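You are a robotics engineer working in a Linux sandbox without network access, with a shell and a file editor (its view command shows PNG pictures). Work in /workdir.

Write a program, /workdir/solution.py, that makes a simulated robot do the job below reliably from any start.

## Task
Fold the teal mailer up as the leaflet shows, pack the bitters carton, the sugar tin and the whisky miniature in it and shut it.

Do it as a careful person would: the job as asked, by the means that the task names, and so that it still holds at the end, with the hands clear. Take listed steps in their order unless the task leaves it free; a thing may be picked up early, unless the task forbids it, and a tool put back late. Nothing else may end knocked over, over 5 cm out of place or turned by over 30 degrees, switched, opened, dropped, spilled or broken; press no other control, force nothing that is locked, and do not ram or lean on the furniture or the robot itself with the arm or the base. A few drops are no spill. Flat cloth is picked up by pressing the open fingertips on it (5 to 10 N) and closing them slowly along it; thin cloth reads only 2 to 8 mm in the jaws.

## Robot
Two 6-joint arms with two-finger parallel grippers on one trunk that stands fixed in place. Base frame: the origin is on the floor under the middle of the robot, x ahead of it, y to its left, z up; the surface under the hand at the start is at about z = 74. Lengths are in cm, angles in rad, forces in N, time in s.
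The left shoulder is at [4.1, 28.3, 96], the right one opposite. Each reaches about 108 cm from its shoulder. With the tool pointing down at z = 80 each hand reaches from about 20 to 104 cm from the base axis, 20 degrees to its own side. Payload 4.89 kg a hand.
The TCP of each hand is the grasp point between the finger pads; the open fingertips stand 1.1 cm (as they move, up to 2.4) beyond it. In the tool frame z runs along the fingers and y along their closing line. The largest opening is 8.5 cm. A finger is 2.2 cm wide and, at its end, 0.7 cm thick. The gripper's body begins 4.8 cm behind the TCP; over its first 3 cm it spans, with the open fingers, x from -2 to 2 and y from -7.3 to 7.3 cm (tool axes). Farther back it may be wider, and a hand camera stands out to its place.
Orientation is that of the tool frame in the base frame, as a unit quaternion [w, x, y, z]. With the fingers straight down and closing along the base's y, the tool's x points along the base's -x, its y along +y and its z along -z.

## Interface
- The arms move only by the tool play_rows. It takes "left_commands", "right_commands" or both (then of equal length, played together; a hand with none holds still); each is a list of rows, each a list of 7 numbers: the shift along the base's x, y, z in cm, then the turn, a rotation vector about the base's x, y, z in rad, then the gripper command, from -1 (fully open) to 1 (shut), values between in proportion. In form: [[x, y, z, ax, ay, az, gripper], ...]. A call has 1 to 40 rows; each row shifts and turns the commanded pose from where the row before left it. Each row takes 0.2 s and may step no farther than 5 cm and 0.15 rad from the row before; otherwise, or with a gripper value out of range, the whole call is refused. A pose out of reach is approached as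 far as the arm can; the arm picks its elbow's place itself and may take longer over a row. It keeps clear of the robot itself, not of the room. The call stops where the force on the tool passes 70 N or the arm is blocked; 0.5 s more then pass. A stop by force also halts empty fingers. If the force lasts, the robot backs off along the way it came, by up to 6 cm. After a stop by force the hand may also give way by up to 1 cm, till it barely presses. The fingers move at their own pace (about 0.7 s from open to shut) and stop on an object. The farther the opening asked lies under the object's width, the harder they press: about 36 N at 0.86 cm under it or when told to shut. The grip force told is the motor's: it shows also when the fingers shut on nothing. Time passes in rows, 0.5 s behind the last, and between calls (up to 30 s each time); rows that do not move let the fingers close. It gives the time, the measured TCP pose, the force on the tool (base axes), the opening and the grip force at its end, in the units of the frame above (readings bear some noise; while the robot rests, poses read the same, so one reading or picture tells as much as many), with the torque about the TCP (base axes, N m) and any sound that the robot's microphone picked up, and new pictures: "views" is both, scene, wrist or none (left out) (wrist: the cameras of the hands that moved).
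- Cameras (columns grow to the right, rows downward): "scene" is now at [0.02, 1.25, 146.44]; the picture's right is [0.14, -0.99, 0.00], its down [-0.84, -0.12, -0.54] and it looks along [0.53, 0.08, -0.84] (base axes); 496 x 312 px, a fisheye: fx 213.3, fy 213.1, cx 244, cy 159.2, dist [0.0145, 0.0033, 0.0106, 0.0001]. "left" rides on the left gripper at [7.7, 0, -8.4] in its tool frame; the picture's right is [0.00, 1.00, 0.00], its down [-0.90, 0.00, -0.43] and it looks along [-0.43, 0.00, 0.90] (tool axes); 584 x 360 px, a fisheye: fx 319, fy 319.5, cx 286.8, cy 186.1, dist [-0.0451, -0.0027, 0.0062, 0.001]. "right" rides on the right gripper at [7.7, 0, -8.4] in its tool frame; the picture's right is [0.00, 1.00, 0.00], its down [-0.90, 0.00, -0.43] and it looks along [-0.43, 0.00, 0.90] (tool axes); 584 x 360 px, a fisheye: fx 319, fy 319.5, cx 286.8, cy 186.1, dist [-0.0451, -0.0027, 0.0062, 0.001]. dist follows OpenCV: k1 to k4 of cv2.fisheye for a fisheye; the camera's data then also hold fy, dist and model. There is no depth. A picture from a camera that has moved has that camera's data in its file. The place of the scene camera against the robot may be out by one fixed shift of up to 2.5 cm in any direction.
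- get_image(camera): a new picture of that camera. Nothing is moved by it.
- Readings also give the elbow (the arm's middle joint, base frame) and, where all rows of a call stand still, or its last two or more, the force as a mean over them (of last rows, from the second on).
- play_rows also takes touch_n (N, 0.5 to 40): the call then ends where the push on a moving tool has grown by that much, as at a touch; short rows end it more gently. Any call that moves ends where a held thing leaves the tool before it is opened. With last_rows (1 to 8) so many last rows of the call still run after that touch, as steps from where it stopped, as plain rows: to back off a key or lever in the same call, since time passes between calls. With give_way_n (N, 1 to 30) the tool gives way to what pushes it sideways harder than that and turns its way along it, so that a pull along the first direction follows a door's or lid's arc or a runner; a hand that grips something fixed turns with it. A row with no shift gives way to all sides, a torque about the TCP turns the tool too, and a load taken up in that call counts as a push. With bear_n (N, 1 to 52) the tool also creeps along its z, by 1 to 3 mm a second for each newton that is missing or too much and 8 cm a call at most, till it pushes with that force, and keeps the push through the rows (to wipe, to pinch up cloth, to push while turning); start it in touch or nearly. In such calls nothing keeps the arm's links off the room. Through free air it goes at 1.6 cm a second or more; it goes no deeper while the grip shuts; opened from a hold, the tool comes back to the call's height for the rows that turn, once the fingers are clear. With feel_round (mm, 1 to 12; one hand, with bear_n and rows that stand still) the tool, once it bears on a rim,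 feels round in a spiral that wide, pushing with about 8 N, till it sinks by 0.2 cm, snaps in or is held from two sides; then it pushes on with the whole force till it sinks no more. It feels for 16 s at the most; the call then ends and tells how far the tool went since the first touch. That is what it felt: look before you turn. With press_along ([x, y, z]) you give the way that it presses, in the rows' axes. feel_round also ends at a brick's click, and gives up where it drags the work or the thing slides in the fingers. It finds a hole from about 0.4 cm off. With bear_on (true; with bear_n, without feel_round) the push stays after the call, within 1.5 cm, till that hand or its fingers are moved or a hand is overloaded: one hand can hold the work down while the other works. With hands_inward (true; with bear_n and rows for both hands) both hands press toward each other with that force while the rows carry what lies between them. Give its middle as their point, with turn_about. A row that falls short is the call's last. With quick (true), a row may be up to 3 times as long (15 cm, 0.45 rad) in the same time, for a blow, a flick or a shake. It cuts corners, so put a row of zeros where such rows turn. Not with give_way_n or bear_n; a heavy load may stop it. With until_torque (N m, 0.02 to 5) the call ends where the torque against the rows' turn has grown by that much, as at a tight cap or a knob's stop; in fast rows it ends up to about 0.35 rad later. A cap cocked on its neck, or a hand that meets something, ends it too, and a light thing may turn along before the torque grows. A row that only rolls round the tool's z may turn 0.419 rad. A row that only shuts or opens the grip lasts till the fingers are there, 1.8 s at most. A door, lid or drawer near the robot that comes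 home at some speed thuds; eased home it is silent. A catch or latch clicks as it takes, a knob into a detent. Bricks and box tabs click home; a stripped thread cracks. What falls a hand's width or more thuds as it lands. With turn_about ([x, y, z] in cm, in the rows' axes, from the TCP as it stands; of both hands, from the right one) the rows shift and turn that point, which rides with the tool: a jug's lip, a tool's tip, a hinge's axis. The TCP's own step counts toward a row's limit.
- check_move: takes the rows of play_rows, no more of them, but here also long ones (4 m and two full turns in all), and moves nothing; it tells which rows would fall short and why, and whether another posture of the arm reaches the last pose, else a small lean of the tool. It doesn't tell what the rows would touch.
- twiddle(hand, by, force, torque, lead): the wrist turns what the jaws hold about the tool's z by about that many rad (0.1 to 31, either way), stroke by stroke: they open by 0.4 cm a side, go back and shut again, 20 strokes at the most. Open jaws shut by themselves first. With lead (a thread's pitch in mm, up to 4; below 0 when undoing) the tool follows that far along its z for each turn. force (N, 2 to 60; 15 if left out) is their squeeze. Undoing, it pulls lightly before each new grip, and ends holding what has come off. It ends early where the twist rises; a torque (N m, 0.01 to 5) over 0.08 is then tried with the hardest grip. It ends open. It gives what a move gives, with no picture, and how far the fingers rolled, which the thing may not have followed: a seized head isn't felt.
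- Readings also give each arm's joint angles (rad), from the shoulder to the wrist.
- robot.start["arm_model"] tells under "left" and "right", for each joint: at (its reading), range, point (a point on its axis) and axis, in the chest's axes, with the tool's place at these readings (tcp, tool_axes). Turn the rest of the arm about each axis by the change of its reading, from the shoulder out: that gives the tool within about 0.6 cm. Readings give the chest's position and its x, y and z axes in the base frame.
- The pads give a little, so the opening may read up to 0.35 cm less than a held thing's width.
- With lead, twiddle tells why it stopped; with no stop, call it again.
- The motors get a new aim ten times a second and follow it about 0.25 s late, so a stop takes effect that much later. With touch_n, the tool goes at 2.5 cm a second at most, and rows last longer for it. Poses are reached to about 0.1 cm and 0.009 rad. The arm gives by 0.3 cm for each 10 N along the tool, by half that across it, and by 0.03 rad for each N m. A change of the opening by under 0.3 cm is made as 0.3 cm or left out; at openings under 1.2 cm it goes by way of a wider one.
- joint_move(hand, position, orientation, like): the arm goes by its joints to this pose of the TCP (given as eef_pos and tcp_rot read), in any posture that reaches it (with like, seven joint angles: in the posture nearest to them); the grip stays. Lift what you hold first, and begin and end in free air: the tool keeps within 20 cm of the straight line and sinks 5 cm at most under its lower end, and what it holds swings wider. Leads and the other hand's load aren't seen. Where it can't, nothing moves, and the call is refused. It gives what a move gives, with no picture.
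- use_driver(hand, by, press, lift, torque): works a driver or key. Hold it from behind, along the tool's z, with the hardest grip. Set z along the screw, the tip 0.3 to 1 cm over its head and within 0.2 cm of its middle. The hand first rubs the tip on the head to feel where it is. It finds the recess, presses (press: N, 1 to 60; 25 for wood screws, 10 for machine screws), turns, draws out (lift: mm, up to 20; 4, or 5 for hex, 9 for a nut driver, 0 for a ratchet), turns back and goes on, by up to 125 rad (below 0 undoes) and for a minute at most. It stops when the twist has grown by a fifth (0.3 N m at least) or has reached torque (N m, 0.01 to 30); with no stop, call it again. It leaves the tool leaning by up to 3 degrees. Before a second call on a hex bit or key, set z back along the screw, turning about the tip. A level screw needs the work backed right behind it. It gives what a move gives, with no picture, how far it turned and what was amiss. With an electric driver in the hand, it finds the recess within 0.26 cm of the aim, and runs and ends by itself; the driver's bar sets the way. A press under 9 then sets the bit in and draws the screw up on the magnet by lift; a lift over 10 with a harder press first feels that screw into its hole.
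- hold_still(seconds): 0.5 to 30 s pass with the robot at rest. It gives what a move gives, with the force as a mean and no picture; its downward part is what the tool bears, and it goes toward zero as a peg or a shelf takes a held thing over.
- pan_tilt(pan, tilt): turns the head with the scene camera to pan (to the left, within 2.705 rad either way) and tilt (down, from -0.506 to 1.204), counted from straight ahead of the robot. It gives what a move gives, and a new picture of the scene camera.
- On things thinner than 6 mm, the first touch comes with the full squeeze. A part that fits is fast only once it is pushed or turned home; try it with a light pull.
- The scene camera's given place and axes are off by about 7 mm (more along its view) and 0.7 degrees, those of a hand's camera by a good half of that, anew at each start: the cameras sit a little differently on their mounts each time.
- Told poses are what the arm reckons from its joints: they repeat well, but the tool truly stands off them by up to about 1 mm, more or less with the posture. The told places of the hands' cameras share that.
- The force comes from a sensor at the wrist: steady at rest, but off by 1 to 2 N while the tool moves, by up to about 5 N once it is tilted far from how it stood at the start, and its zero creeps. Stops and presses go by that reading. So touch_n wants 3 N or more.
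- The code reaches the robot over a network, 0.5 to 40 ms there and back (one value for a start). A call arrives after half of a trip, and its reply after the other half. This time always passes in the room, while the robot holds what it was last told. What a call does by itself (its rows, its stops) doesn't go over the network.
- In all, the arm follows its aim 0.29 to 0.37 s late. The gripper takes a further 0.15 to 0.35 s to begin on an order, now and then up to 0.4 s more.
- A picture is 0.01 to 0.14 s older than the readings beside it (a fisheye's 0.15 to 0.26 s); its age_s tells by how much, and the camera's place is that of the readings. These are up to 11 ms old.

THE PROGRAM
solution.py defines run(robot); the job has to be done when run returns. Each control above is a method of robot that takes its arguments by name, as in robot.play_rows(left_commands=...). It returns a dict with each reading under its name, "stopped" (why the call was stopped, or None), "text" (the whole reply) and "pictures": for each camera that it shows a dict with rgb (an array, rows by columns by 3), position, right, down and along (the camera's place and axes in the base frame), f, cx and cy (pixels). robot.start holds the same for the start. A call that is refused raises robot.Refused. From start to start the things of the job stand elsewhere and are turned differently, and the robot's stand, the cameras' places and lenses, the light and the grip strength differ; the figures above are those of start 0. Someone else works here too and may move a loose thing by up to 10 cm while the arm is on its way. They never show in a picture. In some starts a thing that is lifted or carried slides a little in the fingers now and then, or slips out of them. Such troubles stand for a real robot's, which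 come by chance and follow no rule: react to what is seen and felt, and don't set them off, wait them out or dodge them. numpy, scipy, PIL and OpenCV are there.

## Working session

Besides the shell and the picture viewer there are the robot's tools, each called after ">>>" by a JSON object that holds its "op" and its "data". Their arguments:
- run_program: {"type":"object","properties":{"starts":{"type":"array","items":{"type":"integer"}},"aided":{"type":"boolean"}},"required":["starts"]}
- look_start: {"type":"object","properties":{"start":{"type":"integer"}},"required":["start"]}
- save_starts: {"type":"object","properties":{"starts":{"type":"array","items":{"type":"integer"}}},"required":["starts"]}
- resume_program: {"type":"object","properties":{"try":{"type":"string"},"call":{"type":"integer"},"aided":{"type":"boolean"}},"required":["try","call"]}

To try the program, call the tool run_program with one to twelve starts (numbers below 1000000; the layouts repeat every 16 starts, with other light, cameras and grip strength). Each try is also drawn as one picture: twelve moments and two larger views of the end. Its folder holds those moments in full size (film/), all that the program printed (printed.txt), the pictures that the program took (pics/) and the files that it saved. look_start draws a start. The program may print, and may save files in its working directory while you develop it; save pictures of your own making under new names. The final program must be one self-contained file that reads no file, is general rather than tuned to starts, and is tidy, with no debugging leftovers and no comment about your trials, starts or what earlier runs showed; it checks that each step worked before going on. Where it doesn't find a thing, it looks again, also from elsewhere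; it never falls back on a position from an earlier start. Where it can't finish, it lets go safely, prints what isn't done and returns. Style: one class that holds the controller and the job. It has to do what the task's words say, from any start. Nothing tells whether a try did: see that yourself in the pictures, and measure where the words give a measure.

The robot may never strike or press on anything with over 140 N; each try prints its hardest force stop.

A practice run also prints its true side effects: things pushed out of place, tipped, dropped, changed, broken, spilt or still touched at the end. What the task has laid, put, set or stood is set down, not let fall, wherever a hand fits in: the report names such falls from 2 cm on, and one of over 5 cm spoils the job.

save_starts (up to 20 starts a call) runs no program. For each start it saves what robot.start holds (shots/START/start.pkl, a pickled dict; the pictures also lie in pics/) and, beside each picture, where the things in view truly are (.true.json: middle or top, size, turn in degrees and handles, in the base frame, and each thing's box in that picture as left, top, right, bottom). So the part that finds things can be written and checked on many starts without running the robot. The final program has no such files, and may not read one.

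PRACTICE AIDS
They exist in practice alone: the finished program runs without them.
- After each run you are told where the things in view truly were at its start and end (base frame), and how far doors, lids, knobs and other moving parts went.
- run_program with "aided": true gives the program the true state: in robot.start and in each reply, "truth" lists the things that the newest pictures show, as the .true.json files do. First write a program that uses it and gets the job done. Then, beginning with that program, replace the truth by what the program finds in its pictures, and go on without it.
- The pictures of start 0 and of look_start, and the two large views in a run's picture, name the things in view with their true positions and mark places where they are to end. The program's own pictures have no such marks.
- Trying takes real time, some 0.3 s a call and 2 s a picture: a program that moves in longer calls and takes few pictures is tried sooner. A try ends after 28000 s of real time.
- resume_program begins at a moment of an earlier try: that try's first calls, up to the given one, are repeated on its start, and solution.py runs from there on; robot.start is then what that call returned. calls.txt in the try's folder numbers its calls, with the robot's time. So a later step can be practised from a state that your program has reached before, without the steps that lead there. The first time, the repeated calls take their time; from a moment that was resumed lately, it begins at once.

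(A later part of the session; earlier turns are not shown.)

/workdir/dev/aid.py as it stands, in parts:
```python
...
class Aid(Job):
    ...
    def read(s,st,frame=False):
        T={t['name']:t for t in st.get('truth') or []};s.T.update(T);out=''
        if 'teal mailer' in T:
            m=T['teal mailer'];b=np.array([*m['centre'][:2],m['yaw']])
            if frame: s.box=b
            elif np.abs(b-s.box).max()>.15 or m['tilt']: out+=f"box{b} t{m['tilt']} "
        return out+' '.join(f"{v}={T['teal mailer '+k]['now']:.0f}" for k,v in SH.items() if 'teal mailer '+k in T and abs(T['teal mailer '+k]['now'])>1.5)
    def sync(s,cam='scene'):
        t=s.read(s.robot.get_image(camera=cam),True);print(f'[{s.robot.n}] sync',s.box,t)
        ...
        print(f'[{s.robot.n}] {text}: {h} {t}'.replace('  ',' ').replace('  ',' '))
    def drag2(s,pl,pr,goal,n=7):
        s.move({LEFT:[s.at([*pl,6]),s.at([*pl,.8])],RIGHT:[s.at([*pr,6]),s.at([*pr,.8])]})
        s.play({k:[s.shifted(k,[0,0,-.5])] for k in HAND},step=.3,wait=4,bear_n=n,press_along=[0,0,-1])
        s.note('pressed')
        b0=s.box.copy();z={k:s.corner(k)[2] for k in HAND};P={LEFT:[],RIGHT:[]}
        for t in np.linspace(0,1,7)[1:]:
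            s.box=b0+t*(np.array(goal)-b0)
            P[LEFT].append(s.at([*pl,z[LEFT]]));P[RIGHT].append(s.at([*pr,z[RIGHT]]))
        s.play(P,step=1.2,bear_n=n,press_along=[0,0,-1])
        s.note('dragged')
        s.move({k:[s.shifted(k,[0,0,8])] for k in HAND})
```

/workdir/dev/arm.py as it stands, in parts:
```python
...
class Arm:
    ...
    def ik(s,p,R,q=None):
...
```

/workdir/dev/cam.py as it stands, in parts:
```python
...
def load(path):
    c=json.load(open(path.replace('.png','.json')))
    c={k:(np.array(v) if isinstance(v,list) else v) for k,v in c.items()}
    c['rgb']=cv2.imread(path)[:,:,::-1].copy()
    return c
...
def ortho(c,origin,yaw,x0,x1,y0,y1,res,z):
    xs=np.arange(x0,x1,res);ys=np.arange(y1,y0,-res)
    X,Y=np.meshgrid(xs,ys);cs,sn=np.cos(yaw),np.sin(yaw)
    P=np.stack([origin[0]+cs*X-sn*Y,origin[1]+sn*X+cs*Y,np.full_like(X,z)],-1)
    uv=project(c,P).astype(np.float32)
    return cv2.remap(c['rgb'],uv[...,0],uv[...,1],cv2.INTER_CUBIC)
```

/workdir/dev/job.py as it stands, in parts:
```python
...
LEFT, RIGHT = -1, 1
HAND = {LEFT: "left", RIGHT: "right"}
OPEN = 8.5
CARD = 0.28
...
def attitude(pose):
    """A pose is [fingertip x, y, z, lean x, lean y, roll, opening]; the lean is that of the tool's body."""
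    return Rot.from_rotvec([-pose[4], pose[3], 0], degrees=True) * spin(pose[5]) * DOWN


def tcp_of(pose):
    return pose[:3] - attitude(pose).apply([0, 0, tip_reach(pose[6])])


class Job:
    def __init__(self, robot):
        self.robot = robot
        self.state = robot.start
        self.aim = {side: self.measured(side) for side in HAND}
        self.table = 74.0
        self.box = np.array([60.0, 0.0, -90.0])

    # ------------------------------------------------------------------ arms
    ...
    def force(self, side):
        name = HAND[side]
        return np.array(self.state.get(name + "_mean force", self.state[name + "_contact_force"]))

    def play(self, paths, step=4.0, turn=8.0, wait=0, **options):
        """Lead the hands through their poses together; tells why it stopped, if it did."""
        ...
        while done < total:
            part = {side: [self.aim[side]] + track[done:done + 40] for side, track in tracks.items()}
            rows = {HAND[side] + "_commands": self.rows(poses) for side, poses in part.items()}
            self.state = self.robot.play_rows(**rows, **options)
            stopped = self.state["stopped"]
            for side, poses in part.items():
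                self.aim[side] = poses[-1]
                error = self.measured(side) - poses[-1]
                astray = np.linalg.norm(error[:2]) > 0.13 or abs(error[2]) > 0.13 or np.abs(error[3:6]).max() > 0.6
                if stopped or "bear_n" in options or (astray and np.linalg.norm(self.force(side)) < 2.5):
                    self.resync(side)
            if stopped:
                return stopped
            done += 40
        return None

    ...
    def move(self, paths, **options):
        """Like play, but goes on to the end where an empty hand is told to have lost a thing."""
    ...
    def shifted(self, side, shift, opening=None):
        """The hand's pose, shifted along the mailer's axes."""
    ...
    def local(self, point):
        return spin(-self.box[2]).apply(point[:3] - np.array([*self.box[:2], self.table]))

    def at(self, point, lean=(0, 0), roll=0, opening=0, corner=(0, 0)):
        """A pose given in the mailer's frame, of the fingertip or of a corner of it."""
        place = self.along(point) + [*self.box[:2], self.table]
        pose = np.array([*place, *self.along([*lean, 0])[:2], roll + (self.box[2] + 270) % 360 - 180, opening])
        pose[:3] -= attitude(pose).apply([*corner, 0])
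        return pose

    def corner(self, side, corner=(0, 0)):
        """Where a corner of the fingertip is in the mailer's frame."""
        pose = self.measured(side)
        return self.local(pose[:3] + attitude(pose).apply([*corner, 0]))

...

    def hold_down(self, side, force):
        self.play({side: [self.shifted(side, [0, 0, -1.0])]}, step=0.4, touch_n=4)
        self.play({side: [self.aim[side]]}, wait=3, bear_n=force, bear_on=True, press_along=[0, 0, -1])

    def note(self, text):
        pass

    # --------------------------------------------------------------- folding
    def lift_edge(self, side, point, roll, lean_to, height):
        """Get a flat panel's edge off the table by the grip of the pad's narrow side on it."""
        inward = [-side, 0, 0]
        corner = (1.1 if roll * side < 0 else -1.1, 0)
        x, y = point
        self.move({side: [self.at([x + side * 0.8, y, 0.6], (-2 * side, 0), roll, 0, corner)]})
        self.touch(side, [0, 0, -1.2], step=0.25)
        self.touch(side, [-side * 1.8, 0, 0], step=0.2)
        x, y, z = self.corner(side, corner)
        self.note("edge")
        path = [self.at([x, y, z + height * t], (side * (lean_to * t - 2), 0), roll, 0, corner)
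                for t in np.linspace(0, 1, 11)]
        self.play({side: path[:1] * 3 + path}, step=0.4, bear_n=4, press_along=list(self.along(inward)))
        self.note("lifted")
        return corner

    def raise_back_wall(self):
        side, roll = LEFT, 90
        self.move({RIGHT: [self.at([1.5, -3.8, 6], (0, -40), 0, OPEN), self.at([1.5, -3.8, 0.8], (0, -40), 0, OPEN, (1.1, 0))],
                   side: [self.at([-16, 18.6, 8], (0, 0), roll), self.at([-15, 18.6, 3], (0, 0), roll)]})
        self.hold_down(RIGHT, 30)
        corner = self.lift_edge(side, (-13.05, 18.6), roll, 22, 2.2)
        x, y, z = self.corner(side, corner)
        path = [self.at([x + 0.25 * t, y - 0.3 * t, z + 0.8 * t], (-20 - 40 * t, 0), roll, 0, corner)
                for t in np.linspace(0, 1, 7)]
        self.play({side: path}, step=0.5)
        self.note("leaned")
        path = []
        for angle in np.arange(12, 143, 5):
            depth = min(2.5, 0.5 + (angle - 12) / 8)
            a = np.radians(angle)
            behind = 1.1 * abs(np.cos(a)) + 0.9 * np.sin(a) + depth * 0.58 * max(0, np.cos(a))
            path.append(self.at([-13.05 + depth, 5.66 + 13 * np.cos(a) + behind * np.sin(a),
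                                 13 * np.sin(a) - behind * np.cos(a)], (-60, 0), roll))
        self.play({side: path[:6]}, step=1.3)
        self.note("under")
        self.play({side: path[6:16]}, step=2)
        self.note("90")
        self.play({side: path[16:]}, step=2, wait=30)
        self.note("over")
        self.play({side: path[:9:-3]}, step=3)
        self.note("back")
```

```bash
cd /workdir && cat dev/steps.py; cat runs/008_start0/solution.py; cat runs/008_start0/printed.txt | cut -c1-220 | head -30
```

```text
from lib import *
OPEN=(0,0,1.1)
def setbox(c,x,y,yaw):
    c.o=np.array([x,y,74.]);c.M=Rot.from_euler('z',np.radians(yaw))
def drag(c,h,x,y,yaw,n=12):
    "hand h already bears on the base; carry the box frame to the new pose"
    p,R=c.aim(h);y0=np.degrees(c.M.as_rotvec()[2]);d=c.M.inv().apply([x-c.o[0],y-c.o[1],0]);W=[]
    for t in np.linspace(0,1,7)[1:]:
        Q=Rot.from_euler('z',np.radians(yaw-y0)*t);W.append((Q.apply(p)+d*t,Q*R,None))
    c.play({h:W},bear_n=n,press_along=[0,0,-1],step=.8,rstep=.06,tag='drag')
def press(c,h,n=20,on=True):
    c.by(h,[0,0,-2],touch_n=4,step=.5,quiet=True)
    c.by(h,[0,0,0],bear_n=n,bear_on=on,wait=4,press_along=[0,0,-1],tag='bear')
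import sys; sys.path.insert(0,'/workdir/dev')
from lib import *
def run(robot):
    c=C(robot)
    X=-3
    c.play({'right':[c.W([1,2.5,10],lean(90,10,-90),-1,(0,0,1.1))],'left':[c.W([X,-24,10],lean(-90,28,-90),1)]},quiet=True)
    c.go('right',[1,2.5,1.5],off=(0,0,1.1),quiet=True)
    c.hold('right',8,False)
    c.by('right',[0,-4,0],bear_n=8,press_along=[0,0,-1],step=.4,tag='drag',views='wrist')
    c.by('right',[0,0,0],bear_n=25,press_along=[0,0,-1],wait=5,bear_on=True,tag='hold')
    c.look('scene')
    off=(-1.1,0,2.4);L=6.4
    def P(a,s=1.5,lam=28):
        R=lean(-90,lam,-90);A={'F':a}
        e=pt('F',A,[X,-5.66-L,0])
        d=R.apply([0,0,1]) if a<90-lam else fk('F',A)[0].apply([0,1,0])
        return c.W(e+s*d,R,1,off)
    p,R,g=P(-3)
    c.play({'left':[(p+[0,-2,5],R,g),(p+[0,-2,0],R,g),(p,R,g)]},wait=6,step=1,tag='0')
    a0=-3
    for top in (4,8,15,30,60,90,110,130,150):
        c.play({'left':[P(a) for a in np.linspace(a0,top,max(2,(top-a0)//5))]},wait=8,step=.6,tag='to%d'%top,views='wrist')
        a0=max(-3,top-75)
        c.play({'left':[P(a) for a in np.linspace(top,a0,max(2,(top-a0)//5))]},wait=8,step=.6,quiet=top<150,views='wrist')
    robot.hold_still(seconds=30);c.look('left')
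 box [60.6, 5.2, 74.1] -81.0 t 0 
[3] touch r: tip[ 1.    2.33 -0.8 ] err[0.   0.06 1.98] 0.1d F[-0.18  0.13  1.  ] stopped in row 5 (right hand): TOUCH
[4] bear r: tip[ 1.    2.34 -0.84] F[ 0.54 -2.22  7.29] 
[5] drag r: tip[ 0.98 -1.49 -0.95] F[-0.46  3.51  6.9 ] 
    box [57.3, 4.8, 74.1] -82.0 t 0 
[6] hold r: tip[ 0.97 -1.5  -0.99] F[ 0.66 -1.47 21.74] 
[7]  box [57.3, 4.8, 74.1] -82.0 t 0 
[8] 0 l: tip[ -3.09 -12.43  -2.17] F[-0.48 -0.45 -0.49] 
[9] to4 l: tip[ -3.11 -12.45  -1.43] F[-0.24 -2.15 -1.59] 
    box [57.3, 4.8, 74.1] -82.0 t 0 F=3
    box [57.3, 4.8, 74.1] -82.0 t 0 F=1
[11] to8 l: tip[ -3.12 -12.4   -1.04] F[-0.14 -2.25 -2.72] 
    box [57.3, 4.8, 74.1] -82.0 t 0 F=7
    box [57.3, 4.8, 74.1] -82.0 t 0 F=1
[13] to15 l: tip[ -3.07 -12.3   -0.25] F[-0.29 -3.02 -3.88] 
    box [57.4, 4.8, 74.2] -82.0 t 0 F=13
    box [57.4, 4.8, 74.1] -82.0 t 0 F=1
[15] to30 l: tip[ -3.13 -11.75   1.3 ] err[-0.13 -0.2  -0.08] 0.2d F[-2.18 -5.54 -2.15] 
    box [57.4, 4.8, 74.1] -82.0 t 0 F=28
    box [57.4, 4.8, 74.1] -82.0 t 0 F=12
[17] to60 l: tip[-3.08 -9.45  3.73] err[-0.08 -0.2  -0.04] 0.2d F[ 0.62 -4.23 -1.52] 
    box [57.4, 4.9, 74.1] -82.0 t 0 F=58
    box [57.4, 4.9, 74.1] -82.0 t 0 F=29
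[19] to90 l: tip[-3.06 -6.98  4.59] err[-0.07 -0.2   0.07] 0.1d F[-0.3  -4.77 -0.02] 
    box [57.4, 4.9, 74.1] -82.0 t 0 F=86
    box [57.4, 4.9, 74.1] -82.0 t 0 F=45
[21] to110 l: tip[-3.01 -5.27  4.4 ] err[-0.01 -0.18  0.12] 0.2d F[-0.05 -3.94  1.59] 
    box [57.4, 4.9, 74.1] -82.0 t 0 F=106
    box [57.4, 4.9, 74.1] -82.0 t 0 F=57
[23] to130 l: tip[-3.   -3.71  3.57] F[-0.1  -2.4   2.25] 
```

```bash
cd /workdir
python3 - <<'EOF'
import re
s=open('/workdir/dev/job.py').read()
s=s[:s.index('    # --------------------------------------------------------------- folding')]
s+='''    # --------------------------------------------------------------- folding
    def raise_back_wall(self):
        """Tip the blank over the table's edge to get a finger under the lid, then swing the lid over."""
        def presser(y, z):
            return self.at([0, y, z], (0, -62), 0, OPEN, (1.1, 0))

        def lifter(x, y, z):
            return self.at([x, y, z], (-60, 0), 90)

        brink = self.brink()
        self.move({RIGHT: [presser(-11, 8), presser(-11, 1)], LEFT: [lifter(-12, 24, 10), lifter(-12, 24, 4)]})
        self.move({RIGHT: [presser(-11, CARD - (11 + brink) * np.tan(np.radians(19)))]}, step=0.3, wait=2)
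        self.note("tipped")
        self.move({LEFT: [lifter(-5, 24, 3.5)]}, step=2)
        self.move({RIGHT: [presser(-11, 0.8), presser(-9, 3.5), presser(-3.8, 3.5), presser(-3.8, 1.2)]}, step=1)
        self.note("resting")
        self.hold_down(RIGHT, 25)
        self.note("held")
        path = []
        for angle in np.radians(np.arange(20, 147, 6)):
            behind = 1.0 + 1.5 * max(0, np.cos(angle))
            path.append(lifter(-5, 5.66 + 19.3 * np.cos(angle) + behind * np.sin(angle),
                               19.3 * np.sin(angle) - behind * np.cos(angle)))
        self.move({LEFT: path[:12]}, step=2.5)
        self.note("86")
        self.move({LEFT: path[12:]}, step=2.5, wait=25)
        self.note("over")
        self.move({LEFT: path[:7:-1]}, step=4)
        self.move({LEFT: [self.shifted(LEFT, [-12, 0, 0])]})
        self.note("back")

    def brink(self):
        """The mailer's Y at which the table ends."""
        return self.local(np.array([self.edge, self.box[1], self.table]))[1]
'''
s=s.replace("self.table = 74.0\n","self.table = 74.0\n        self.edge = 48.0\n")
open('/workdir/dev/job.py','w').write(s)
s=open('/workdir/dev/aid.py').read()
s=s[:s.index('    def drag2')]
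s+='''    def drag2(s,goal,n=20,px=13):
        b0=s.box.copy();P=lambda k,z:s.at([k*px,0,z],(0,0),0,OPEN)
        s.move({k:[P(k,5),P(k,.7)] for k in HAND})
        s.play({k:[s.shifted(k,[0,0,-.5])] for k in HAND},step=.3,wait=4,bear_n=n,press_along=[0,0,-1])
        z={k:s.corner(k)[2] for k in HAND};Q={LEFT:[],RIGHT:[]}
        for t in np.linspace(0,1.16,5)[1:]:
            s.box=b0+t*(np.array(goal)-b0)
            for k in HAND:Q[k].append(P(k,z[k]))
        s.play(Q,step=2,bear_n=n,press_along=[0,0,-1])
        s.move({k:[s.shifted(k,[0,0,8])] for k in HAND})
'''
open('/workdir/dev/aid.py','w').write(s)
EOF
cat > solution.py <<'EOF'
import sys; sys.path.insert(0,'/workdir/dev')
from aid import *
def run(robot):
    j=Aid(robot)
    j.drag2((56,3,-90))
    j.sync()
    j.raise_back_wall()
EOF
python3 - <<'EOF'
import sys; sys.path.insert(0,'/workdir/dev')
import cam,cv2,numpy as np
c=cam.load('/workdir/shots/0/pics/000_left.png')
im=cam.ortho(c,(0,0),0,40,70,0,40,.05,74)
cv2.imwrite('/workdir/tmp/e.png',im[:,:,::-1])
g=im.astype(float);w=(g[...,0]-g[...,2]).mean(0)
print([(round(40+i*.05,1),round(w[i])) for i in range(100,220,6)])
EOF
```

```text
[(45.0, 31), (45.3, 31), (45.6, 31), (45.9, 30), (46.2, 30), (46.5, 29), (46.8, 28), (47.1, 24), (47.4, 23), (47.7, 40), (48.0, 50), (48.3, 48), (48.6, 44), (48.9, 37), (49.2, 32), (49.5, 29), (49.8, 27), (50.1, 25), (50.4, 24), (50.7, 25)]
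```

>>> {"op": "run_program", "data": {"starts": [0], "aided": true}}

```text
start 0: the program ran to its end; ended at 40 s after 22 calls; force stops 0; side effects: none; picture: runs/014_start0/film.png
truly, at the start (base frame, cm): teal mailer middle [60.6, 5.2, 74.1], turned -81.0 degrees; bitters carton middle [70.7, -33.0, 74.9], turned -9.0 degrees; teal mailer inside top [61.0, 5.3, 74.3], turned -81.0 degrees; sugar tin middle [56.6, -27.0, 74.9], turned -95.0 degrees; whisky miniature middle [75.1, 43.9, 75.0], turned 24.0 degrees; teal mailer left inner wall middle [57.7, 24.7, 74.1], turned to 0.0 degrees (shut 90.0, open 0.0); teal mailer left wall top middle [58.2, 21.2, 74.1], turned to 0.0 degrees (shut 90.0, open 0.0); teal mailer left front ear middle [50.2, 15.3, 74.1], turned to -0.0 degrees (shut 90.0, open 0.0); teal mailer left outer wall middle [58.8, 17.7, 74.1], turned to -0.0 degrees (shut 90.0, open 0.0); teal mailer left back ear middle [67.6, 17.9, 74.1], turned to 0.0 degrees (shut 90.0, open 0.0); teal mailer front wall middle [51.9, 3.9, 74.1], turned to 0.0 degrees (shut 90.0, open 0.0); teal mailer right inner wall middle [63.6, -14.3, 74.1], turned to 0.0 degrees (shut 90.0, open 0.0); teal mailer right front ear middle [53.7, -7.5, 74.1], turned to -0.0 degrees (shut 90.0, open 0.0); teal mailer right wall top middle [63.0, -10.8, 74.1], turned to 0.0 degrees (shut 90.0, open 0.0); teal mailer back wall middle [69.4, 6.5, 74.1], turned to -0.0 degrees (shut 90.0, open 0.0); teal mailer right outer wall middle [62.5, -7.2, 74.1], turned to -0.0 degrees (shut 90.0, open 0.0)
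truly, at the end (base frame, cm): teal mailer middle [56.0, 2.9, 74.2], turned -90.0 degrees; bitters carton middle [70.7, -33.0, 74.9], turned -9.0 degrees; teal mailer inside top [56.4, 2.9, 74.3], turned -90.0 degrees; sugar tin middle [56.6, -27.0, 74.9], turned -95.0 degrees; whisky miniature middle [75.1, 43.9, 75.0], turned 24.0 degrees; teal mailer front wall middle [47.2, 3.0, 74.2], turned to 0.0 degrees (shut 90.0, open 0.0); teal mailer right front ear middle [47.2, -8.5, 74.2], turned to 0.0 degrees (shut 90.0, open 0.0); teal mailer left front ear middle [47.3, 14.5, 74.2], turned to 0.0 degrees (shut 90.0, open 0.0); teal mailer back wall middle [65.0, 2.9, 74.2], turned to -0.0 degrees (shut 90.0, open 0.0); teal mailer right outer wall middle [56.0, -9.7, 74.2], turned to 0.0 degrees (shut 90.0, open 0.0); teal mailer left outer wall middle [56.1, 15.5, 74.2], turned to 0.0 degrees (shut 90.0, open 0.0); teal mailer right wall top middle [56.0, -13.3, 74.2], turned to -0.1 degrees (shut 90.0, open 0.0); teal mailer left wall top middle [56.1, 19.1, 74.2], turned to -0.1 degrees (shut 90.0, open 0.0); teal mailer right back ear middle [64.8, -8.6, 74.2], turned to 0.0 degrees (shut 90.0, open 0.0); teal mailer left back ear middle [64.8, 14.4, 74.2], turned to 0.0 degrees (shut 90.0, open 0.0); teal mailer right inner wall middle [56.0, -16.8, 74.2], turned to 0.1 degrees (shut 90.0, open 0.0)
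truly, parts that move: teal mailer left inner wall turns from 90 (shut) to 0 (open) degrees: 0 at the start, 0 to 0.5 on the way, 0.1 at the end; teal mailer left wall top turns from 90 (shut) to 0 (open) degrees: 0 at the start, -0.4 to 0 on the way, -0.1 at the end; teal mailer left front ear turns from 90 (shut) to 0 (open) degrees: -0 at the start, -0 to -0 on the way, 0 at the end; teal mailer left outer wall turns from 90 (shut) to 0 (open) degrees: -0 at the start, -0 to -0 on the way, 0 at the end; teal mailer left back ear turns from 90 (shut) to 0 (open) degrees: 0 at the start, 0 to 0 on the way, 0 at the end; teal mailer front wall turns from 90 (shut) to 0 (open) degrees: 0 at the start, 0 to 0 on the way, 0 at the end; teal mailer right inner wall turns from 90 (shut) to 0 (open) degrees: 0 at the start, 0 to 0.3 on the way, 0.1 at the end; teal mailer right front ear turns from 90 (shut) to 0 (open) degrees: -0 at the start, -0 to -0 on the way, 0 at the end
[6] sync [ 56.    2.9 -90. ] 
   ! 7 right hand out of reach, approached as far as the arm can: row 21 (row 21: the arm would meet the robot's body; short by 1.6 cm and 0.0 rad)
[9] tipped: l[-12.02 23.98 7.02]F[-0.6 -3. 0. ] r[ -0.05 -10.51 6.99]F[ 2.6 -1.4 -0.2] 
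[12] resting: l[-5.03 23.93 6.51]F[-0.6 -3. -0.5] r[-0.01 -3.28 8.93]F[ 2.4 -1.6 0. ] 
[15] held: l[-5.03 23.94 6.5 ]F[-0.8 -2.9 -0.7] r[-0.01 -3.27 5.52]F[ 2.4 -1.4 0.1] 
[17] 86: l[-5.05 8.07 22.22]F[-0.4 -2.7 -0.8] r[-0.11 -3.28 4.07]F[ 2. -1.7 0.1] 
[19] over: l[-5.04 -9.74 14.72]F[-1. -2.5 -0.2] r[-0.1 -3.28 4.08]F[ 2.4 -1.5 0.2] 
[22] back: l[-17. 14.31 20.24]F[-0.6 -2.7 -0.6] r[-0.04 -3.27 4.06]F[ 2.7 -0.9 0.1]
```

```bash
cd /workdir && python3 - <<'EOF'
s=open('/workdir/dev/job.py').read()
s=s.replace('''                astray = np.linalg.norm(error[:2]) > 0.13 or abs(error[2]) > 0.13 or np.abs(error[3:6]).max() > 0.6
                if stopped or "bear_n" in options or (astray and np.linalg.norm(self.force(side)) < 2.5):
''','''                give = np.linalg.norm(self.force(side)) / 18
                astray = np.linalg.norm(error[:3]) > 0.15 + give or np.abs(error[3:6]).max() > 0.6 + 6 * give
                if stopped or astray or "bear_n" in options:
''')
open('/workdir/dev/job.py','w').write(s)
s=open('/workdir/dev/aid.py').read()
s+='''    def check(s,paths,n=12):
        rows={HAND[k]+'_commands':s.rows([s.aim[k]]+[q for a,b in zip([s.aim[k]]+P,P) for q in np.linspace(a,b,n+1)[1:]]) for k,P in paths.items()}
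        return s.robot.check_move(**rows)
'''
open('/workdir/dev/aid.py','w').write(s)
EOF
cat > solution.py <<'EOF'
import sys; sys.path.insert(0,'/workdir/dev')
from aid import *
def run(robot):
    j=Aid(robot);first=True
    for name,roll,z in (('roll0',0,74.5),('rollout',-90,74.5),('high',-90,91)):
      for y in (6,0,-10,-20):
        line=f'{name} y{y}: '
        for x in (39,45,51,57):
            best=None
            for lean in ((25,35,45,55,65) if z<80 else (60,75,90,105)):
                p=np.array([x,y,z,-lean,0,roll,OPEN if z<80 else 0]);a=p.copy();a[2]+=10;a[3]=0;a[0]=55
                r=j.check({RIGHT:[a,p]})
                t=r['text']
                bad='short' in t and 'no row' not in t.lower()
                if first or (bad and first is None): print({k:v for k,v in r.items() if k!='pictures'});first=None if first else False
                if bad:break
                best=lean
            line+=f'x{x}:{best} '
        print(line)
EOF
```

```text
(no output)
```

>>> {"op": "run_program", "data": {"starts": [0], "aided": true}}

```text
start 0: the program ran to its end; ended at 8 s after 196 calls; force stops 0; side effects: none; picture: runs/015_start0/film.png
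truly, at the start (base frame, cm): teal mailer middle [60.6, 5.2, 74.1], turned -81.0 degrees; bitters carton middle [70.7, -33.0, 74.9], turned -9.0 degrees; teal mailer inside top [61.0, 5.3, 74.3], turned -81.0 degrees; sugar tin middle [56.6, -27.0, 74.9], turned -95.0 degrees; whisky miniature middle [75.1, 43.9, 75.0], turned 24.0 degrees; teal mailer left inner wall middle [57.7, 24.7, 74.1], turned to 0.0 degrees (shut 90.0, open 0.0); teal mailer left wall top middle [58.2, 21.2, 74.1], turned to 0.0 degrees (shut 90.0, open 0.0); teal mailer left front ear middle [50.2, 15.3, 74.1], turned to -0.0 degrees (shut 90.0, open 0.0); teal mailer left outer wall middle [58.8, 17.7, 74.1], turned to -0.0 degrees (shut 90.0, open 0.0); teal mailer left back ear middle [67.6, 17.9, 74.1], turned to 0.0 degrees (shut 90.0, open 0.0); teal mailer front wall middle [51.9, 3.9, 74.1], turned to 0.0 degrees (shut 90.0, open 0.0); teal mailer right inner wall middle [63.6, -14.3, 74.1], turned to 0.0 degrees (shut 90.0, open 0.0); teal mailer right front ear middle [53.7, -7.5, 74.1], turned to -0.0 degrees (shut 90.0, open 0.0); teal mailer right wall top middle [63.0, -10.8, 74.1], turned to 0.0 degrees (shut 90.0, open 0.0); teal mailer back wall middle [69.4, 6.5, 74.1], turned to -0.0 degrees (shut 90.0, open 0.0); teal mailer right outer wall middle [62.5, -7.2, 74.1], turned to -0.0 degrees (shut 90.0, open 0.0)
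truly, at the end (base frame, cm): teal mailer middle [60.6, 5.2, 74.1], turned -81.0 degrees; bitters carton middle [70.7, -33.0, 74.9], turned -9.0 degrees; teal mailer inside top [61.0, 5.3, 74.3], turned -81.0 degrees; sugar tin middle [56.6, -27.0, 74.9], turned -95.0 degrees; whisky miniature middle [75.1, 43.9, 75.0], turned 24.0 degrees; teal mailer left inner wall middle [57.7, 24.7, 74.1], turned to 0.0 degrees (shut 90.0, open 0.0); teal mailer left wall top middle [58.2, 21.2, 74.1], turned to 0.0 degrees (shut 90.0, open 0.0); teal mailer left front ear middle [50.2, 15.3, 74.1], turned to -0.0 degrees (shut 90.0, open 0.0); teal mailer left outer wall middle [58.8, 17.7, 74.1], turned to -0.0 degrees (shut 90.0, open 0.0); teal mailer left back ear middle [67.6, 17.9, 74.1], turned to 0.0 degrees (shut 90.0, open 0.0); teal mailer front wall middle [51.9, 3.9, 74.1], turned to 0.0 degrees (shut 90.0, open 0.0); teal mailer right inner wall middle [63.6, -14.3, 74.1], turned to 0.0 degrees (shut 90.0, open 0.0); teal mailer right front ear middle [53.7, -7.5, 74.1], turned to -0.0 degrees (shut 90.0, open 0.0); teal mailer right wall top middle [63.0, -10.8, 74.1], turned to 0.0 degrees (shut 90.0, open 0.0); teal mailer back wall middle [69.4, 6.5, 74.1], turned to -0.0 degrees (shut 90.0, open 0.0); teal mailer right outer wall middle [62.5, -7.2, 74.1], turned to -0.0 degrees (shut 90.0, open 0.0)
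truly, parts that move: teal mailer left inner wall turns from 90 (shut) to 0 (open) degrees: 0 at the start, 0 to 0 on the way, 0 at the end; teal mailer left wall top turns from 90 (shut) to 0 (open) degrees: 0 at the start, 0 to 0 on the way, 0 at the end; teal mailer left front ear turns from 90 (shut) to 0 (open) degrees: -0 at the start, -0 to -0 on the way, -0 at the end; teal mailer left outer wall turns from 90 (shut) to 0 (open) degrees: -0 at the start, -0 to -0 on the way, -0 at the end; teal mailer left back ear turns from 90 (shut) to 0 (open) degrees: 0 at the start, 0 to 0 on the way, 0 at the end; teal mailer front wall turns from 90 (shut) to 0 (open) degrees: 0 at the start, 0 to 0 on the way, 0 at the end; teal mailer right inner wall turns from 90 (shut) to 0 (open) degrees: 0 at the start, 0 to 0 on the way, 0 at the end; teal mailer right front ear turns from 90 (shut) to 0 (open) degrees: -0 at the start, -0 to -0 on the way, -0 at the end
5, 74.1], 'now': 0.0, 'shut_open': [90.0, 0.0]}, {'name': 'teal mailer left wall top', 'centre': [58.2, 21.2, 74.1], 'moves': 'turns', 'axis': [0.99, 0.15, 0.0], 'pivot': [58.3, 20.9, 74.1], 'now': 0.0, 'shut_open': [90.0, 0.0]}, {'name': 'teal mailer left front ear', 'centre': [50.2, 15.3, 74.1], 'handles': [[50.3, 17.3, 74.1]], 'moves': 'turns', 'axis': [0.99, 0.15, 0.0], 'pivot': [50.4, 12.8, 74.1], 'now': -0.0, 'shut_open': [90.0, 0.0]}, {'name': 'teal mailer left outer wall', 'centre': [58.8, 17.7, 74.1], 'moves': 'turns', 'axis': [0.99, 0.15, 0.0], 'pivot': [59.2, 14.4, 74.1], 'now': -0.0, 'shut_open': [90.0, 0.0]}, {'name': 'teal mailer left back ear', 'centre': [67.6, 17.9, 74.1], 'handles': [[66.9, 19.8, 74.1]], 'moves': 'turns', 'axis': [0.99, 0.15, 0.0], 'pivot': [68.2, 15.4, 74.1], 'now': 0.0, 'shut_open':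 [90.0, 0.0]}, {'name': 'teal mailer front wall', 'centre': [51.9, 3.9, 74.1], 'moves': 'turns', 'axis': [-0.15, 0.99, 0.0], 'pivot': [55.0, 4.4, 74.1], 'now': 0.0, 'shut_open': [90.0, 0.0]}, {'name': 'teal mailer right inner wall', 'centre': [63.6, -14.3, 74.1], 'handles': [[63.9, -16.7, 74.1]], 'moves': 'turns', 'axis': [-0.99, -0.15, 0.0], 'pivot': [63.1, -11.1, 74.1], 'now': 0.0, 'shut_open': [90.0, 0.0]}, {'name': 'teal mailer right front ear', 'centre': [53.7, -7.5, 74.1], 'handles': [[54.4, -9.3, 74.1]], 'moves': 'turns', 'axis': [-0.99, -0.15, 0.0], 'pivot': [53.1, -5.0, 74.1], 'now': -0.0, 'shut_open': [90.0, 0.0]}, {'name': 'teal mailer right wall top', 'centre': [63.0, -10.8, 74.1], 'moves': 'turns', 'axis': [-0.99, -0.15, 0.0], 'pivot': [63.0, -10.4, 74.1], 'now': 0.0, 'shut_open': [90.0, 0.0]}, {'name': 'teal mailer back wall', 'centre': [69.4, 6.5, 74.1], 'moves': 'turns', 'axis': [0.15, -0.99, 0.0], 'pivot': [66.2, 6.1, 74.1], 'now': -0.0, 'shut_open': [90.0, 0.0]}, {'name': 'teal mailer right outer wall', 'centre': [62.5, -7.2, 74.1], 'moves': 'turns', 'axis': [-0.99, -0.15, 0.0], 'pivot': [62.0, -4.0, 74.1], 'now': -0.0, 'shut_open': [90.0, 0.0]}]}
roll0 y6: x39:45 x45:45 x51:65 x57:65 
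roll0 y0: x39:45 x45:45 x51:65 x57:65 
roll0 y-10: x39:45 x45:45 x51:65 x57:65 
roll0 y-20: x39:35 x45:45 x51:65 x57:65 
rollout y6: x39:45 x45:45 x51:65 x57:65 
rollout y0: x39:45 x45:45 x51:65 x57:65 
rollout y-10: x39:45 x45:45 x51:65 x57:65 
rollout y-20: x39:35 x45:45 x51:65 x57:65 
high y6: x39:75 x45:75 x51:105 x57:105 
high y0: x39:75 x45:75 x51:90 x57:105 
high y-10: x39:75 x45:75 x51:90 x57:90 
high y-20: x39:75 x45:75 x51:75 x57:75
```

```bash
cd /workdir
python3 - <<'EOF'
s=open('/workdir/dev/job.py').read()
s=s[:s.index('    # --------------------------------------------------------------- folding')]
s+='''    # --------------------------------------------------------------- folding
    def brink(self):
        """The mailer's Y at which the table ends."""
        return self.local(np.array([self.edge, self.box[1], self.table]))[1]

    def raise_back_wall(self):
        """Tip the blank over the table's edge to get a finger under the lid, then swing the lid over."""
        def presser(y, z, lean):
            return self.at([0, y, z], (0, -lean), 0, OPEN, (1.1, 0))

        def lifter(x, y, z, lean=60):
            return self.at([x, y, z], (-lean, 0), 90)

        def behind(angle, radius, lean):
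            a = np.radians(angle)
            gap = 0.9 + 1.6 * max(0, np.cos(a))
            return lifter(-5, 5.66 + radius * np.cos(a) + gap * np.sin(a), radius * np.sin(a) - gap * np.cos(a), lean)

        dip = (11 + self.brink()) * np.tan(np.radians(19))
        self.move({RIGHT: [presser(-11, 8, 30), presser(-11, 1, 30)], LEFT: [lifter(-12, 24, 10), lifter(-12, 24, 4)]})
        self.move({RIGHT: [presser(-11, CARD - dip, 30)]}, step=0.3, wait=2)
        self.note("tipped")
        self.move({LEFT: [lifter(-5, 24, 3.5)]}, step=2)
        self.move({RIGHT: [presser(-11, 0.8, 30), presser(-9, 3.5, 35), presser(-4, 3.5, 45), presser(-4, 1.2, 45)]}, step=1)
        self.note("resting")
        self.hold_down(RIGHT, 25)
        self.note("held")
        path = [behind(angle, 19.3, np.interp(angle, [100, 128], [60, 20])) for angle in range(20, 129, 9)]
        path += [behind(126, 14, 20), behind(124, 8.5, 20), behind(133, 8.5, 20), behind(141, 8.5, 20)]
        self.move({LEFT: path[:9]}, step=3)
        self.note("92")
        self.move({LEFT: path[9:13]}, step=3)
        self.note("128")
        self.move({LEFT: path[13:]}, step=2, wait=25)
        self.note("over")
        self.move({LEFT: path[:4:-1]}, step=4)
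        self.move({LEFT: [self.shifted(LEFT, [-12, 0, 0])]})
        self.note("back")
'''
open('/workdir/dev/job.py','w').write(s)
EOF
cat > solution.py <<'EOF'
import sys; sys.path.insert(0,'/workdir/dev')
from aid import *
def run(robot):
    j=Aid(robot)
    j.raise_back_wall()
EOF
```

```text
(no output)
```

>>> {"op": "resume_program", "data": {"try": "014_start0", "call": 6, "aided": true}}

```text
start 0: the program ran to its end; ended at 44 s after 18 calls; force stops 0; side effects: wj gift is still touched; picture: runs/016_start0/film.png
truly, at the start (base frame, cm): teal mailer middle [60.6, 5.2, 74.1], turned -81.0 degrees; bitters carton middle [70.7, -33.0, 74.9], turned -9.0 degrees; teal mailer inside top [61.0, 5.3, 74.3], turned -81.0 degrees; sugar tin middle [56.6, -27.0, 74.9], turned -95.0 degrees; whisky miniature middle [75.1, 43.9, 75.0], turned 24.0 degrees; teal mailer left inner wall middle [57.7, 24.7, 74.1], turned to 0.0 degrees (shut 90.0, open 0.0); teal mailer left wall top middle [58.2, 21.2, 74.1], turned to 0.0 degrees (shut 90.0, open 0.0); teal mailer left front ear middle [50.2, 15.3, 74.1], turned to -0.0 degrees (shut 90.0, open 0.0); teal mailer left outer wall middle [58.8, 17.7, 74.1], turned to -0.0 degrees (shut 90.0, open 0.0); teal mailer left back ear middle [67.6, 17.9, 74.1], turned to 0.0 degrees (shut 90.0, open 0.0); teal mailer front wall middle [51.9, 3.9, 74.1], turned to 0.0 degrees (shut 90.0, open 0.0); teal mailer right inner wall middle [63.6, -14.3, 74.1], turned to 0.0 degrees (shut 90.0, open 0.0); teal mailer right front ear middle [53.7, -7.5, 74.1], turned to -0.0 degrees (shut 90.0, open 0.0); teal mailer right wall top middle [63.0, -10.8, 74.1], turned to 0.0 degrees (shut 90.0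, open 0.0); teal mailer back wall middle [69.4, 6.5, 74.1], turned to -0.0 degrees (shut 90.0, open 0.0); teal mailer right outer wall middle [62.5, -7.2, 74.1], turned to -0.0 degrees (shut 90.0, open 0.0)
truly, at the end (base frame, cm): teal mailer middle [54.9, 1.8, 74.1], turned -95.0 degrees; bitters carton middle [70.7, -33.0, 74.9], turned -9.0 degrees; teal mailer inside top [55.3, 1.7, 74.3], turned -95.0 degrees; sugar tin middle [56.6, -27.0, 74.9], turned -95.0 degrees; whisky miniature middle [75.1, 43.9, 75.0], turned 24.0 degrees; teal mailer front wall middle [46.0, 2.6, 74.1], turned to 0.0 degrees (shut 90.0, open 0.0); teal mailer back wall middle [63.7, 0.9, 74.1], turned to -0.0 degrees (shut 90.0, open 0.0); teal mailer left outer wall middle [56.0, 14.3, 74.2], turned to 0.0 degrees (shut 90.0, open 0.0); teal mailer left front ear middle [47.2, 14.1, 74.2], turned to 0.2 degrees (shut 90.0, open 0.0); teal mailer right front ear middle [45.1, -8.8, 74.2], turned to 0.1 degrees (shut 90.0, open 0.0); teal mailer right outer wall middle [53.7, -10.8, 74.2], turned to 0.2 degrees (shut 90.0, open 0.0); teal mailer left wall top middle [56.4, 17.9, 74.2], turned to -0.1 degrees (shut 90.0, open 0.0); teal mailer left back ear middle [64.7, 12.4, 74.2], turned to 0.0 degrees (shut 90.0, open 0.0); teal mailer right back ear middle [62.5, -10.5, 74.2], turned to 0.0 degrees (shut 90.0, open 0.0); teal mailer right wall top middle [53.3, -14.3, 74.2], turned to -0.0 degrees (shut 90.0, open 0.0); teal mailer left inner wall middle [56.7, 21.4, 74.2], turned to 0.1 degrees (shut 90.0, open 0.0)
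truly, parts that move: teal mailer left inner wall turns from 90 (shut) to 0 (open) degrees: 0 at the start, 0 to 0.5 on the way, 0.1 at the end; teal mailer left wall top turns from 90 (shut) to 0 (open) degrees: 0 at the start, -0.4 to 0 on the way, -0.1 at the end; teal mailer left front ear turns from 90 (shut) to 0 (open) degrees: -0 at the start, -0 to 0.2 on the way, 0.2 at the end; teal mailer left outer wall turns from 90 (shut) to 0 (open) degrees: -0 at the start, -0.2 to -0 on the way, 0 at the end; teal mailer left back ear turns from 90 (shut) to 0 (open) degrees: 0 at the start, 0 to 0 on the way, 0 at the end; teal mailer front wall turns from 90 (shut) to 0 (open) degrees: 0 at the start, -4.4 to 0 on the way, 0 at the end; teal mailer right inner wall turns from 90 (shut) to 0 (open) degrees: 0 at the start, 0 to 0.3 on the way, 0.1 at the end; teal mailer right front ear turns from 90 (shut) to 0 (open) degrees: -0 at the start, -0 to 0.1 on the way, 0.1 at the end
[3] tipped: l[-12. 24.05 4.04]F[-0.6 -2.9 -0.2] r[ 0.02 -9.99 -0.09]F[1.4 0.1 2.9] box[ 55.7 2.9 -90. ] t14 F=-4
[6] resting: l[-4.99 24.08 3.56]F[-0.5 -3. -0.7] r[ 0.07 -3.18 1.97]F[ 1.7 -0.7 -0.2] box[ 54.9 1.8 -95. ] t0 
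[9] held: l[-4.97 24.07 3.56]F[-0.5 -2.9 -0.7] r[ 0.07 -3.19 1. ]F[ 4.9 -2.1 20.1] box[ 54.9 1.8 -95. ] t0 
[11] 92: l[-4.96 5.9 19.41]F[-0.2 -2.5 0.1] r[ 0.06 -3.18 1. ]F[ 5.6 -1.9 25.5] box[ 54.9 1.8 -95. ] t0 
[13] 128: l[-4.99 -5.44 15.82]F[-0.3 -1. 0. ] r[ 0.06 -3.18 1. ]F[ 5.1 -1.6 25.3] box[ 54.9 1.8 -95. ] t0 
[15] over: l[-4.97 -0.33 6.16]F[-0.1 -1.1 0.4] r[ 0.05 -3.18 1. ]F[ 5.2 -1.8 25.6] box[ 54.9 1.8 -95. ] t0 
[18] back: l[-16.92 15.32 16.8 ]F[-0.1 -2.9 -0.1] r[ 0.05 -3.18 1. ]F[ 4.9 -1.9 26. ] box[ 54.9 1.8 -95. ] t0
```

View /workdir/runs/016_start0/film.png

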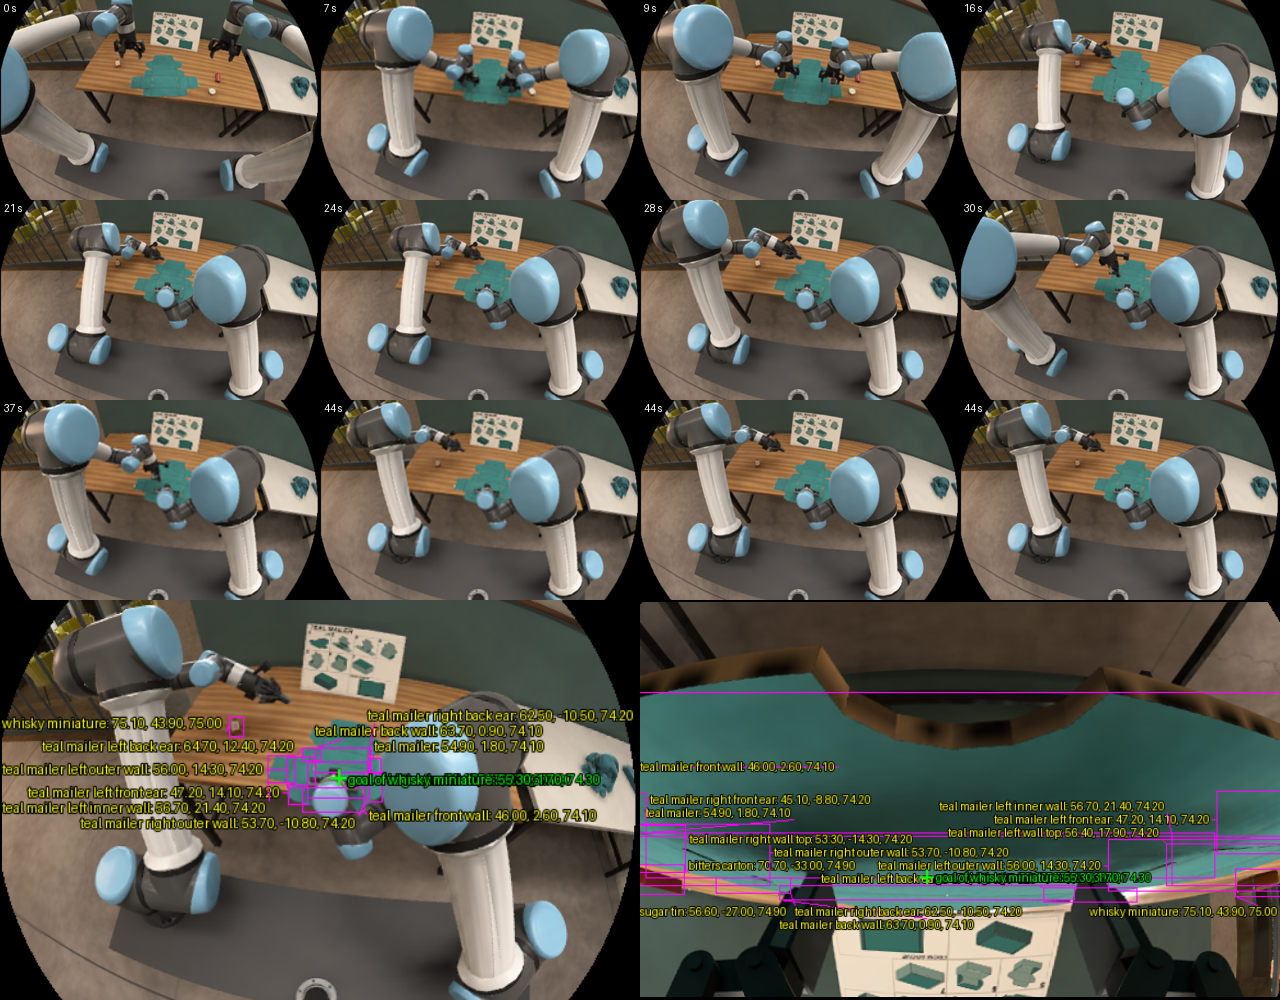

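```bash
cd /workdir && cat > tmp/reach.py <<'EOF'
import sys; sys.path.insert(0,'/workdir/dev')
import numpy as np
from job import *
from arm import Arm
a=Arm('left')
for yb in (0,10):
  for edge in (50,54,58):
    out=[]
    for Y,lean in ((24,(-60,0)),(24,(-75,0)),(24,(-52,30)),(24,(-70,-25)),(18,(-60,0))):
        p=np.array([edge+8+Y,yb+5,77.5,lean[1],-lean[0],90,0.])
        q,e=a.ik(tcp_of(p),attitude(p).as_matrix());out.append((round(e,1),round(q[2],2)))
    print(yb,edge,out)
EOF
python3 tmp/reach.py
python3 - <<'EOF'
import sys; sys.path.insert(0,'/workdir/dev')
import cam,cv2,numpy as np,json
ims=[]
for k in range(16):
    c=cam.load(f'/workdir/shots/{k}/pics/000_scene.png')
    im=cam.ortho(c,(0,0),-np.pi/2,-65,65,30,125,.33,74)
    im=np.ascontiguousarray(im)
    for x in (40,50,60): cv2.line(im,(0,int((125-x)/.33)),(25,int((125-x)/.33)),(255,0,0),1)
    cv2.putText(im,str(k),(5,15),0,.5,(255,255,0),1)
    ims.append(im)
M=np.vstack([np.hstack(ims[i:i+4]) for i in range(0,16,4)])
cv2.imwrite('/workdir/tmp/all.png',M[:,:,::-1])
EOF
```

```text
0 50 [(np.float64(0.0), np.float64(1.25)), (np.float64(0.0), np.float64(1.24)), (np.float64(0.0), np.float64(0.37)), (np.float64(0.0), np.float64(1.36)), (np.float64(0.0), np.float64(1.48))]
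0 54 [(np.float64(0.0), np.float64(1.07)), (np.float64(0.0), np.float64(1.06)), (np.float64(16.7), np.float64(0.04)), (np.float64(0.0), np.float64(1.2)), (np.float64(0.0), np.float64(1.33))]
0 58 [(np.float64(0.0), np.float64(0.86)), (np.float64(0.0), np.float64(0.85)), (np.float64(54.7), np.float64(0.04)), (np.float64(0.0), np.float64(1.02)), (np.float64(0.0), np.float64(1.16))]
10 50 [(np.float64(0.0), np.float64(1.29)), (np.float64(0.0), np.float64(1.24)), (np.float64(0.0), np.float64(0.45)), (np.float64(0.0), np.float64(1.49)), (np.float64(0.0), np.float64(1.52))]
10 54 [(np.float64(0.0), np.float64(1.12)), (np.float64(0.0), np.float64(1.06)), (np.float64(15.3), np.float64(0.04)), (np.float64(0.0), np.float64(1.33)), (np.float64(0.0), np.float64(1.37))]
10 58 [(np.float64(0.0), np.float64(0.92)), (np.float64(0.0), np.float64(0.85)), (np.float64(33.9), np.float64(0.04)), (np.float64(0.0), np.float64(1.16)), (np.float64(0.0), np.float64(1.21))]
```

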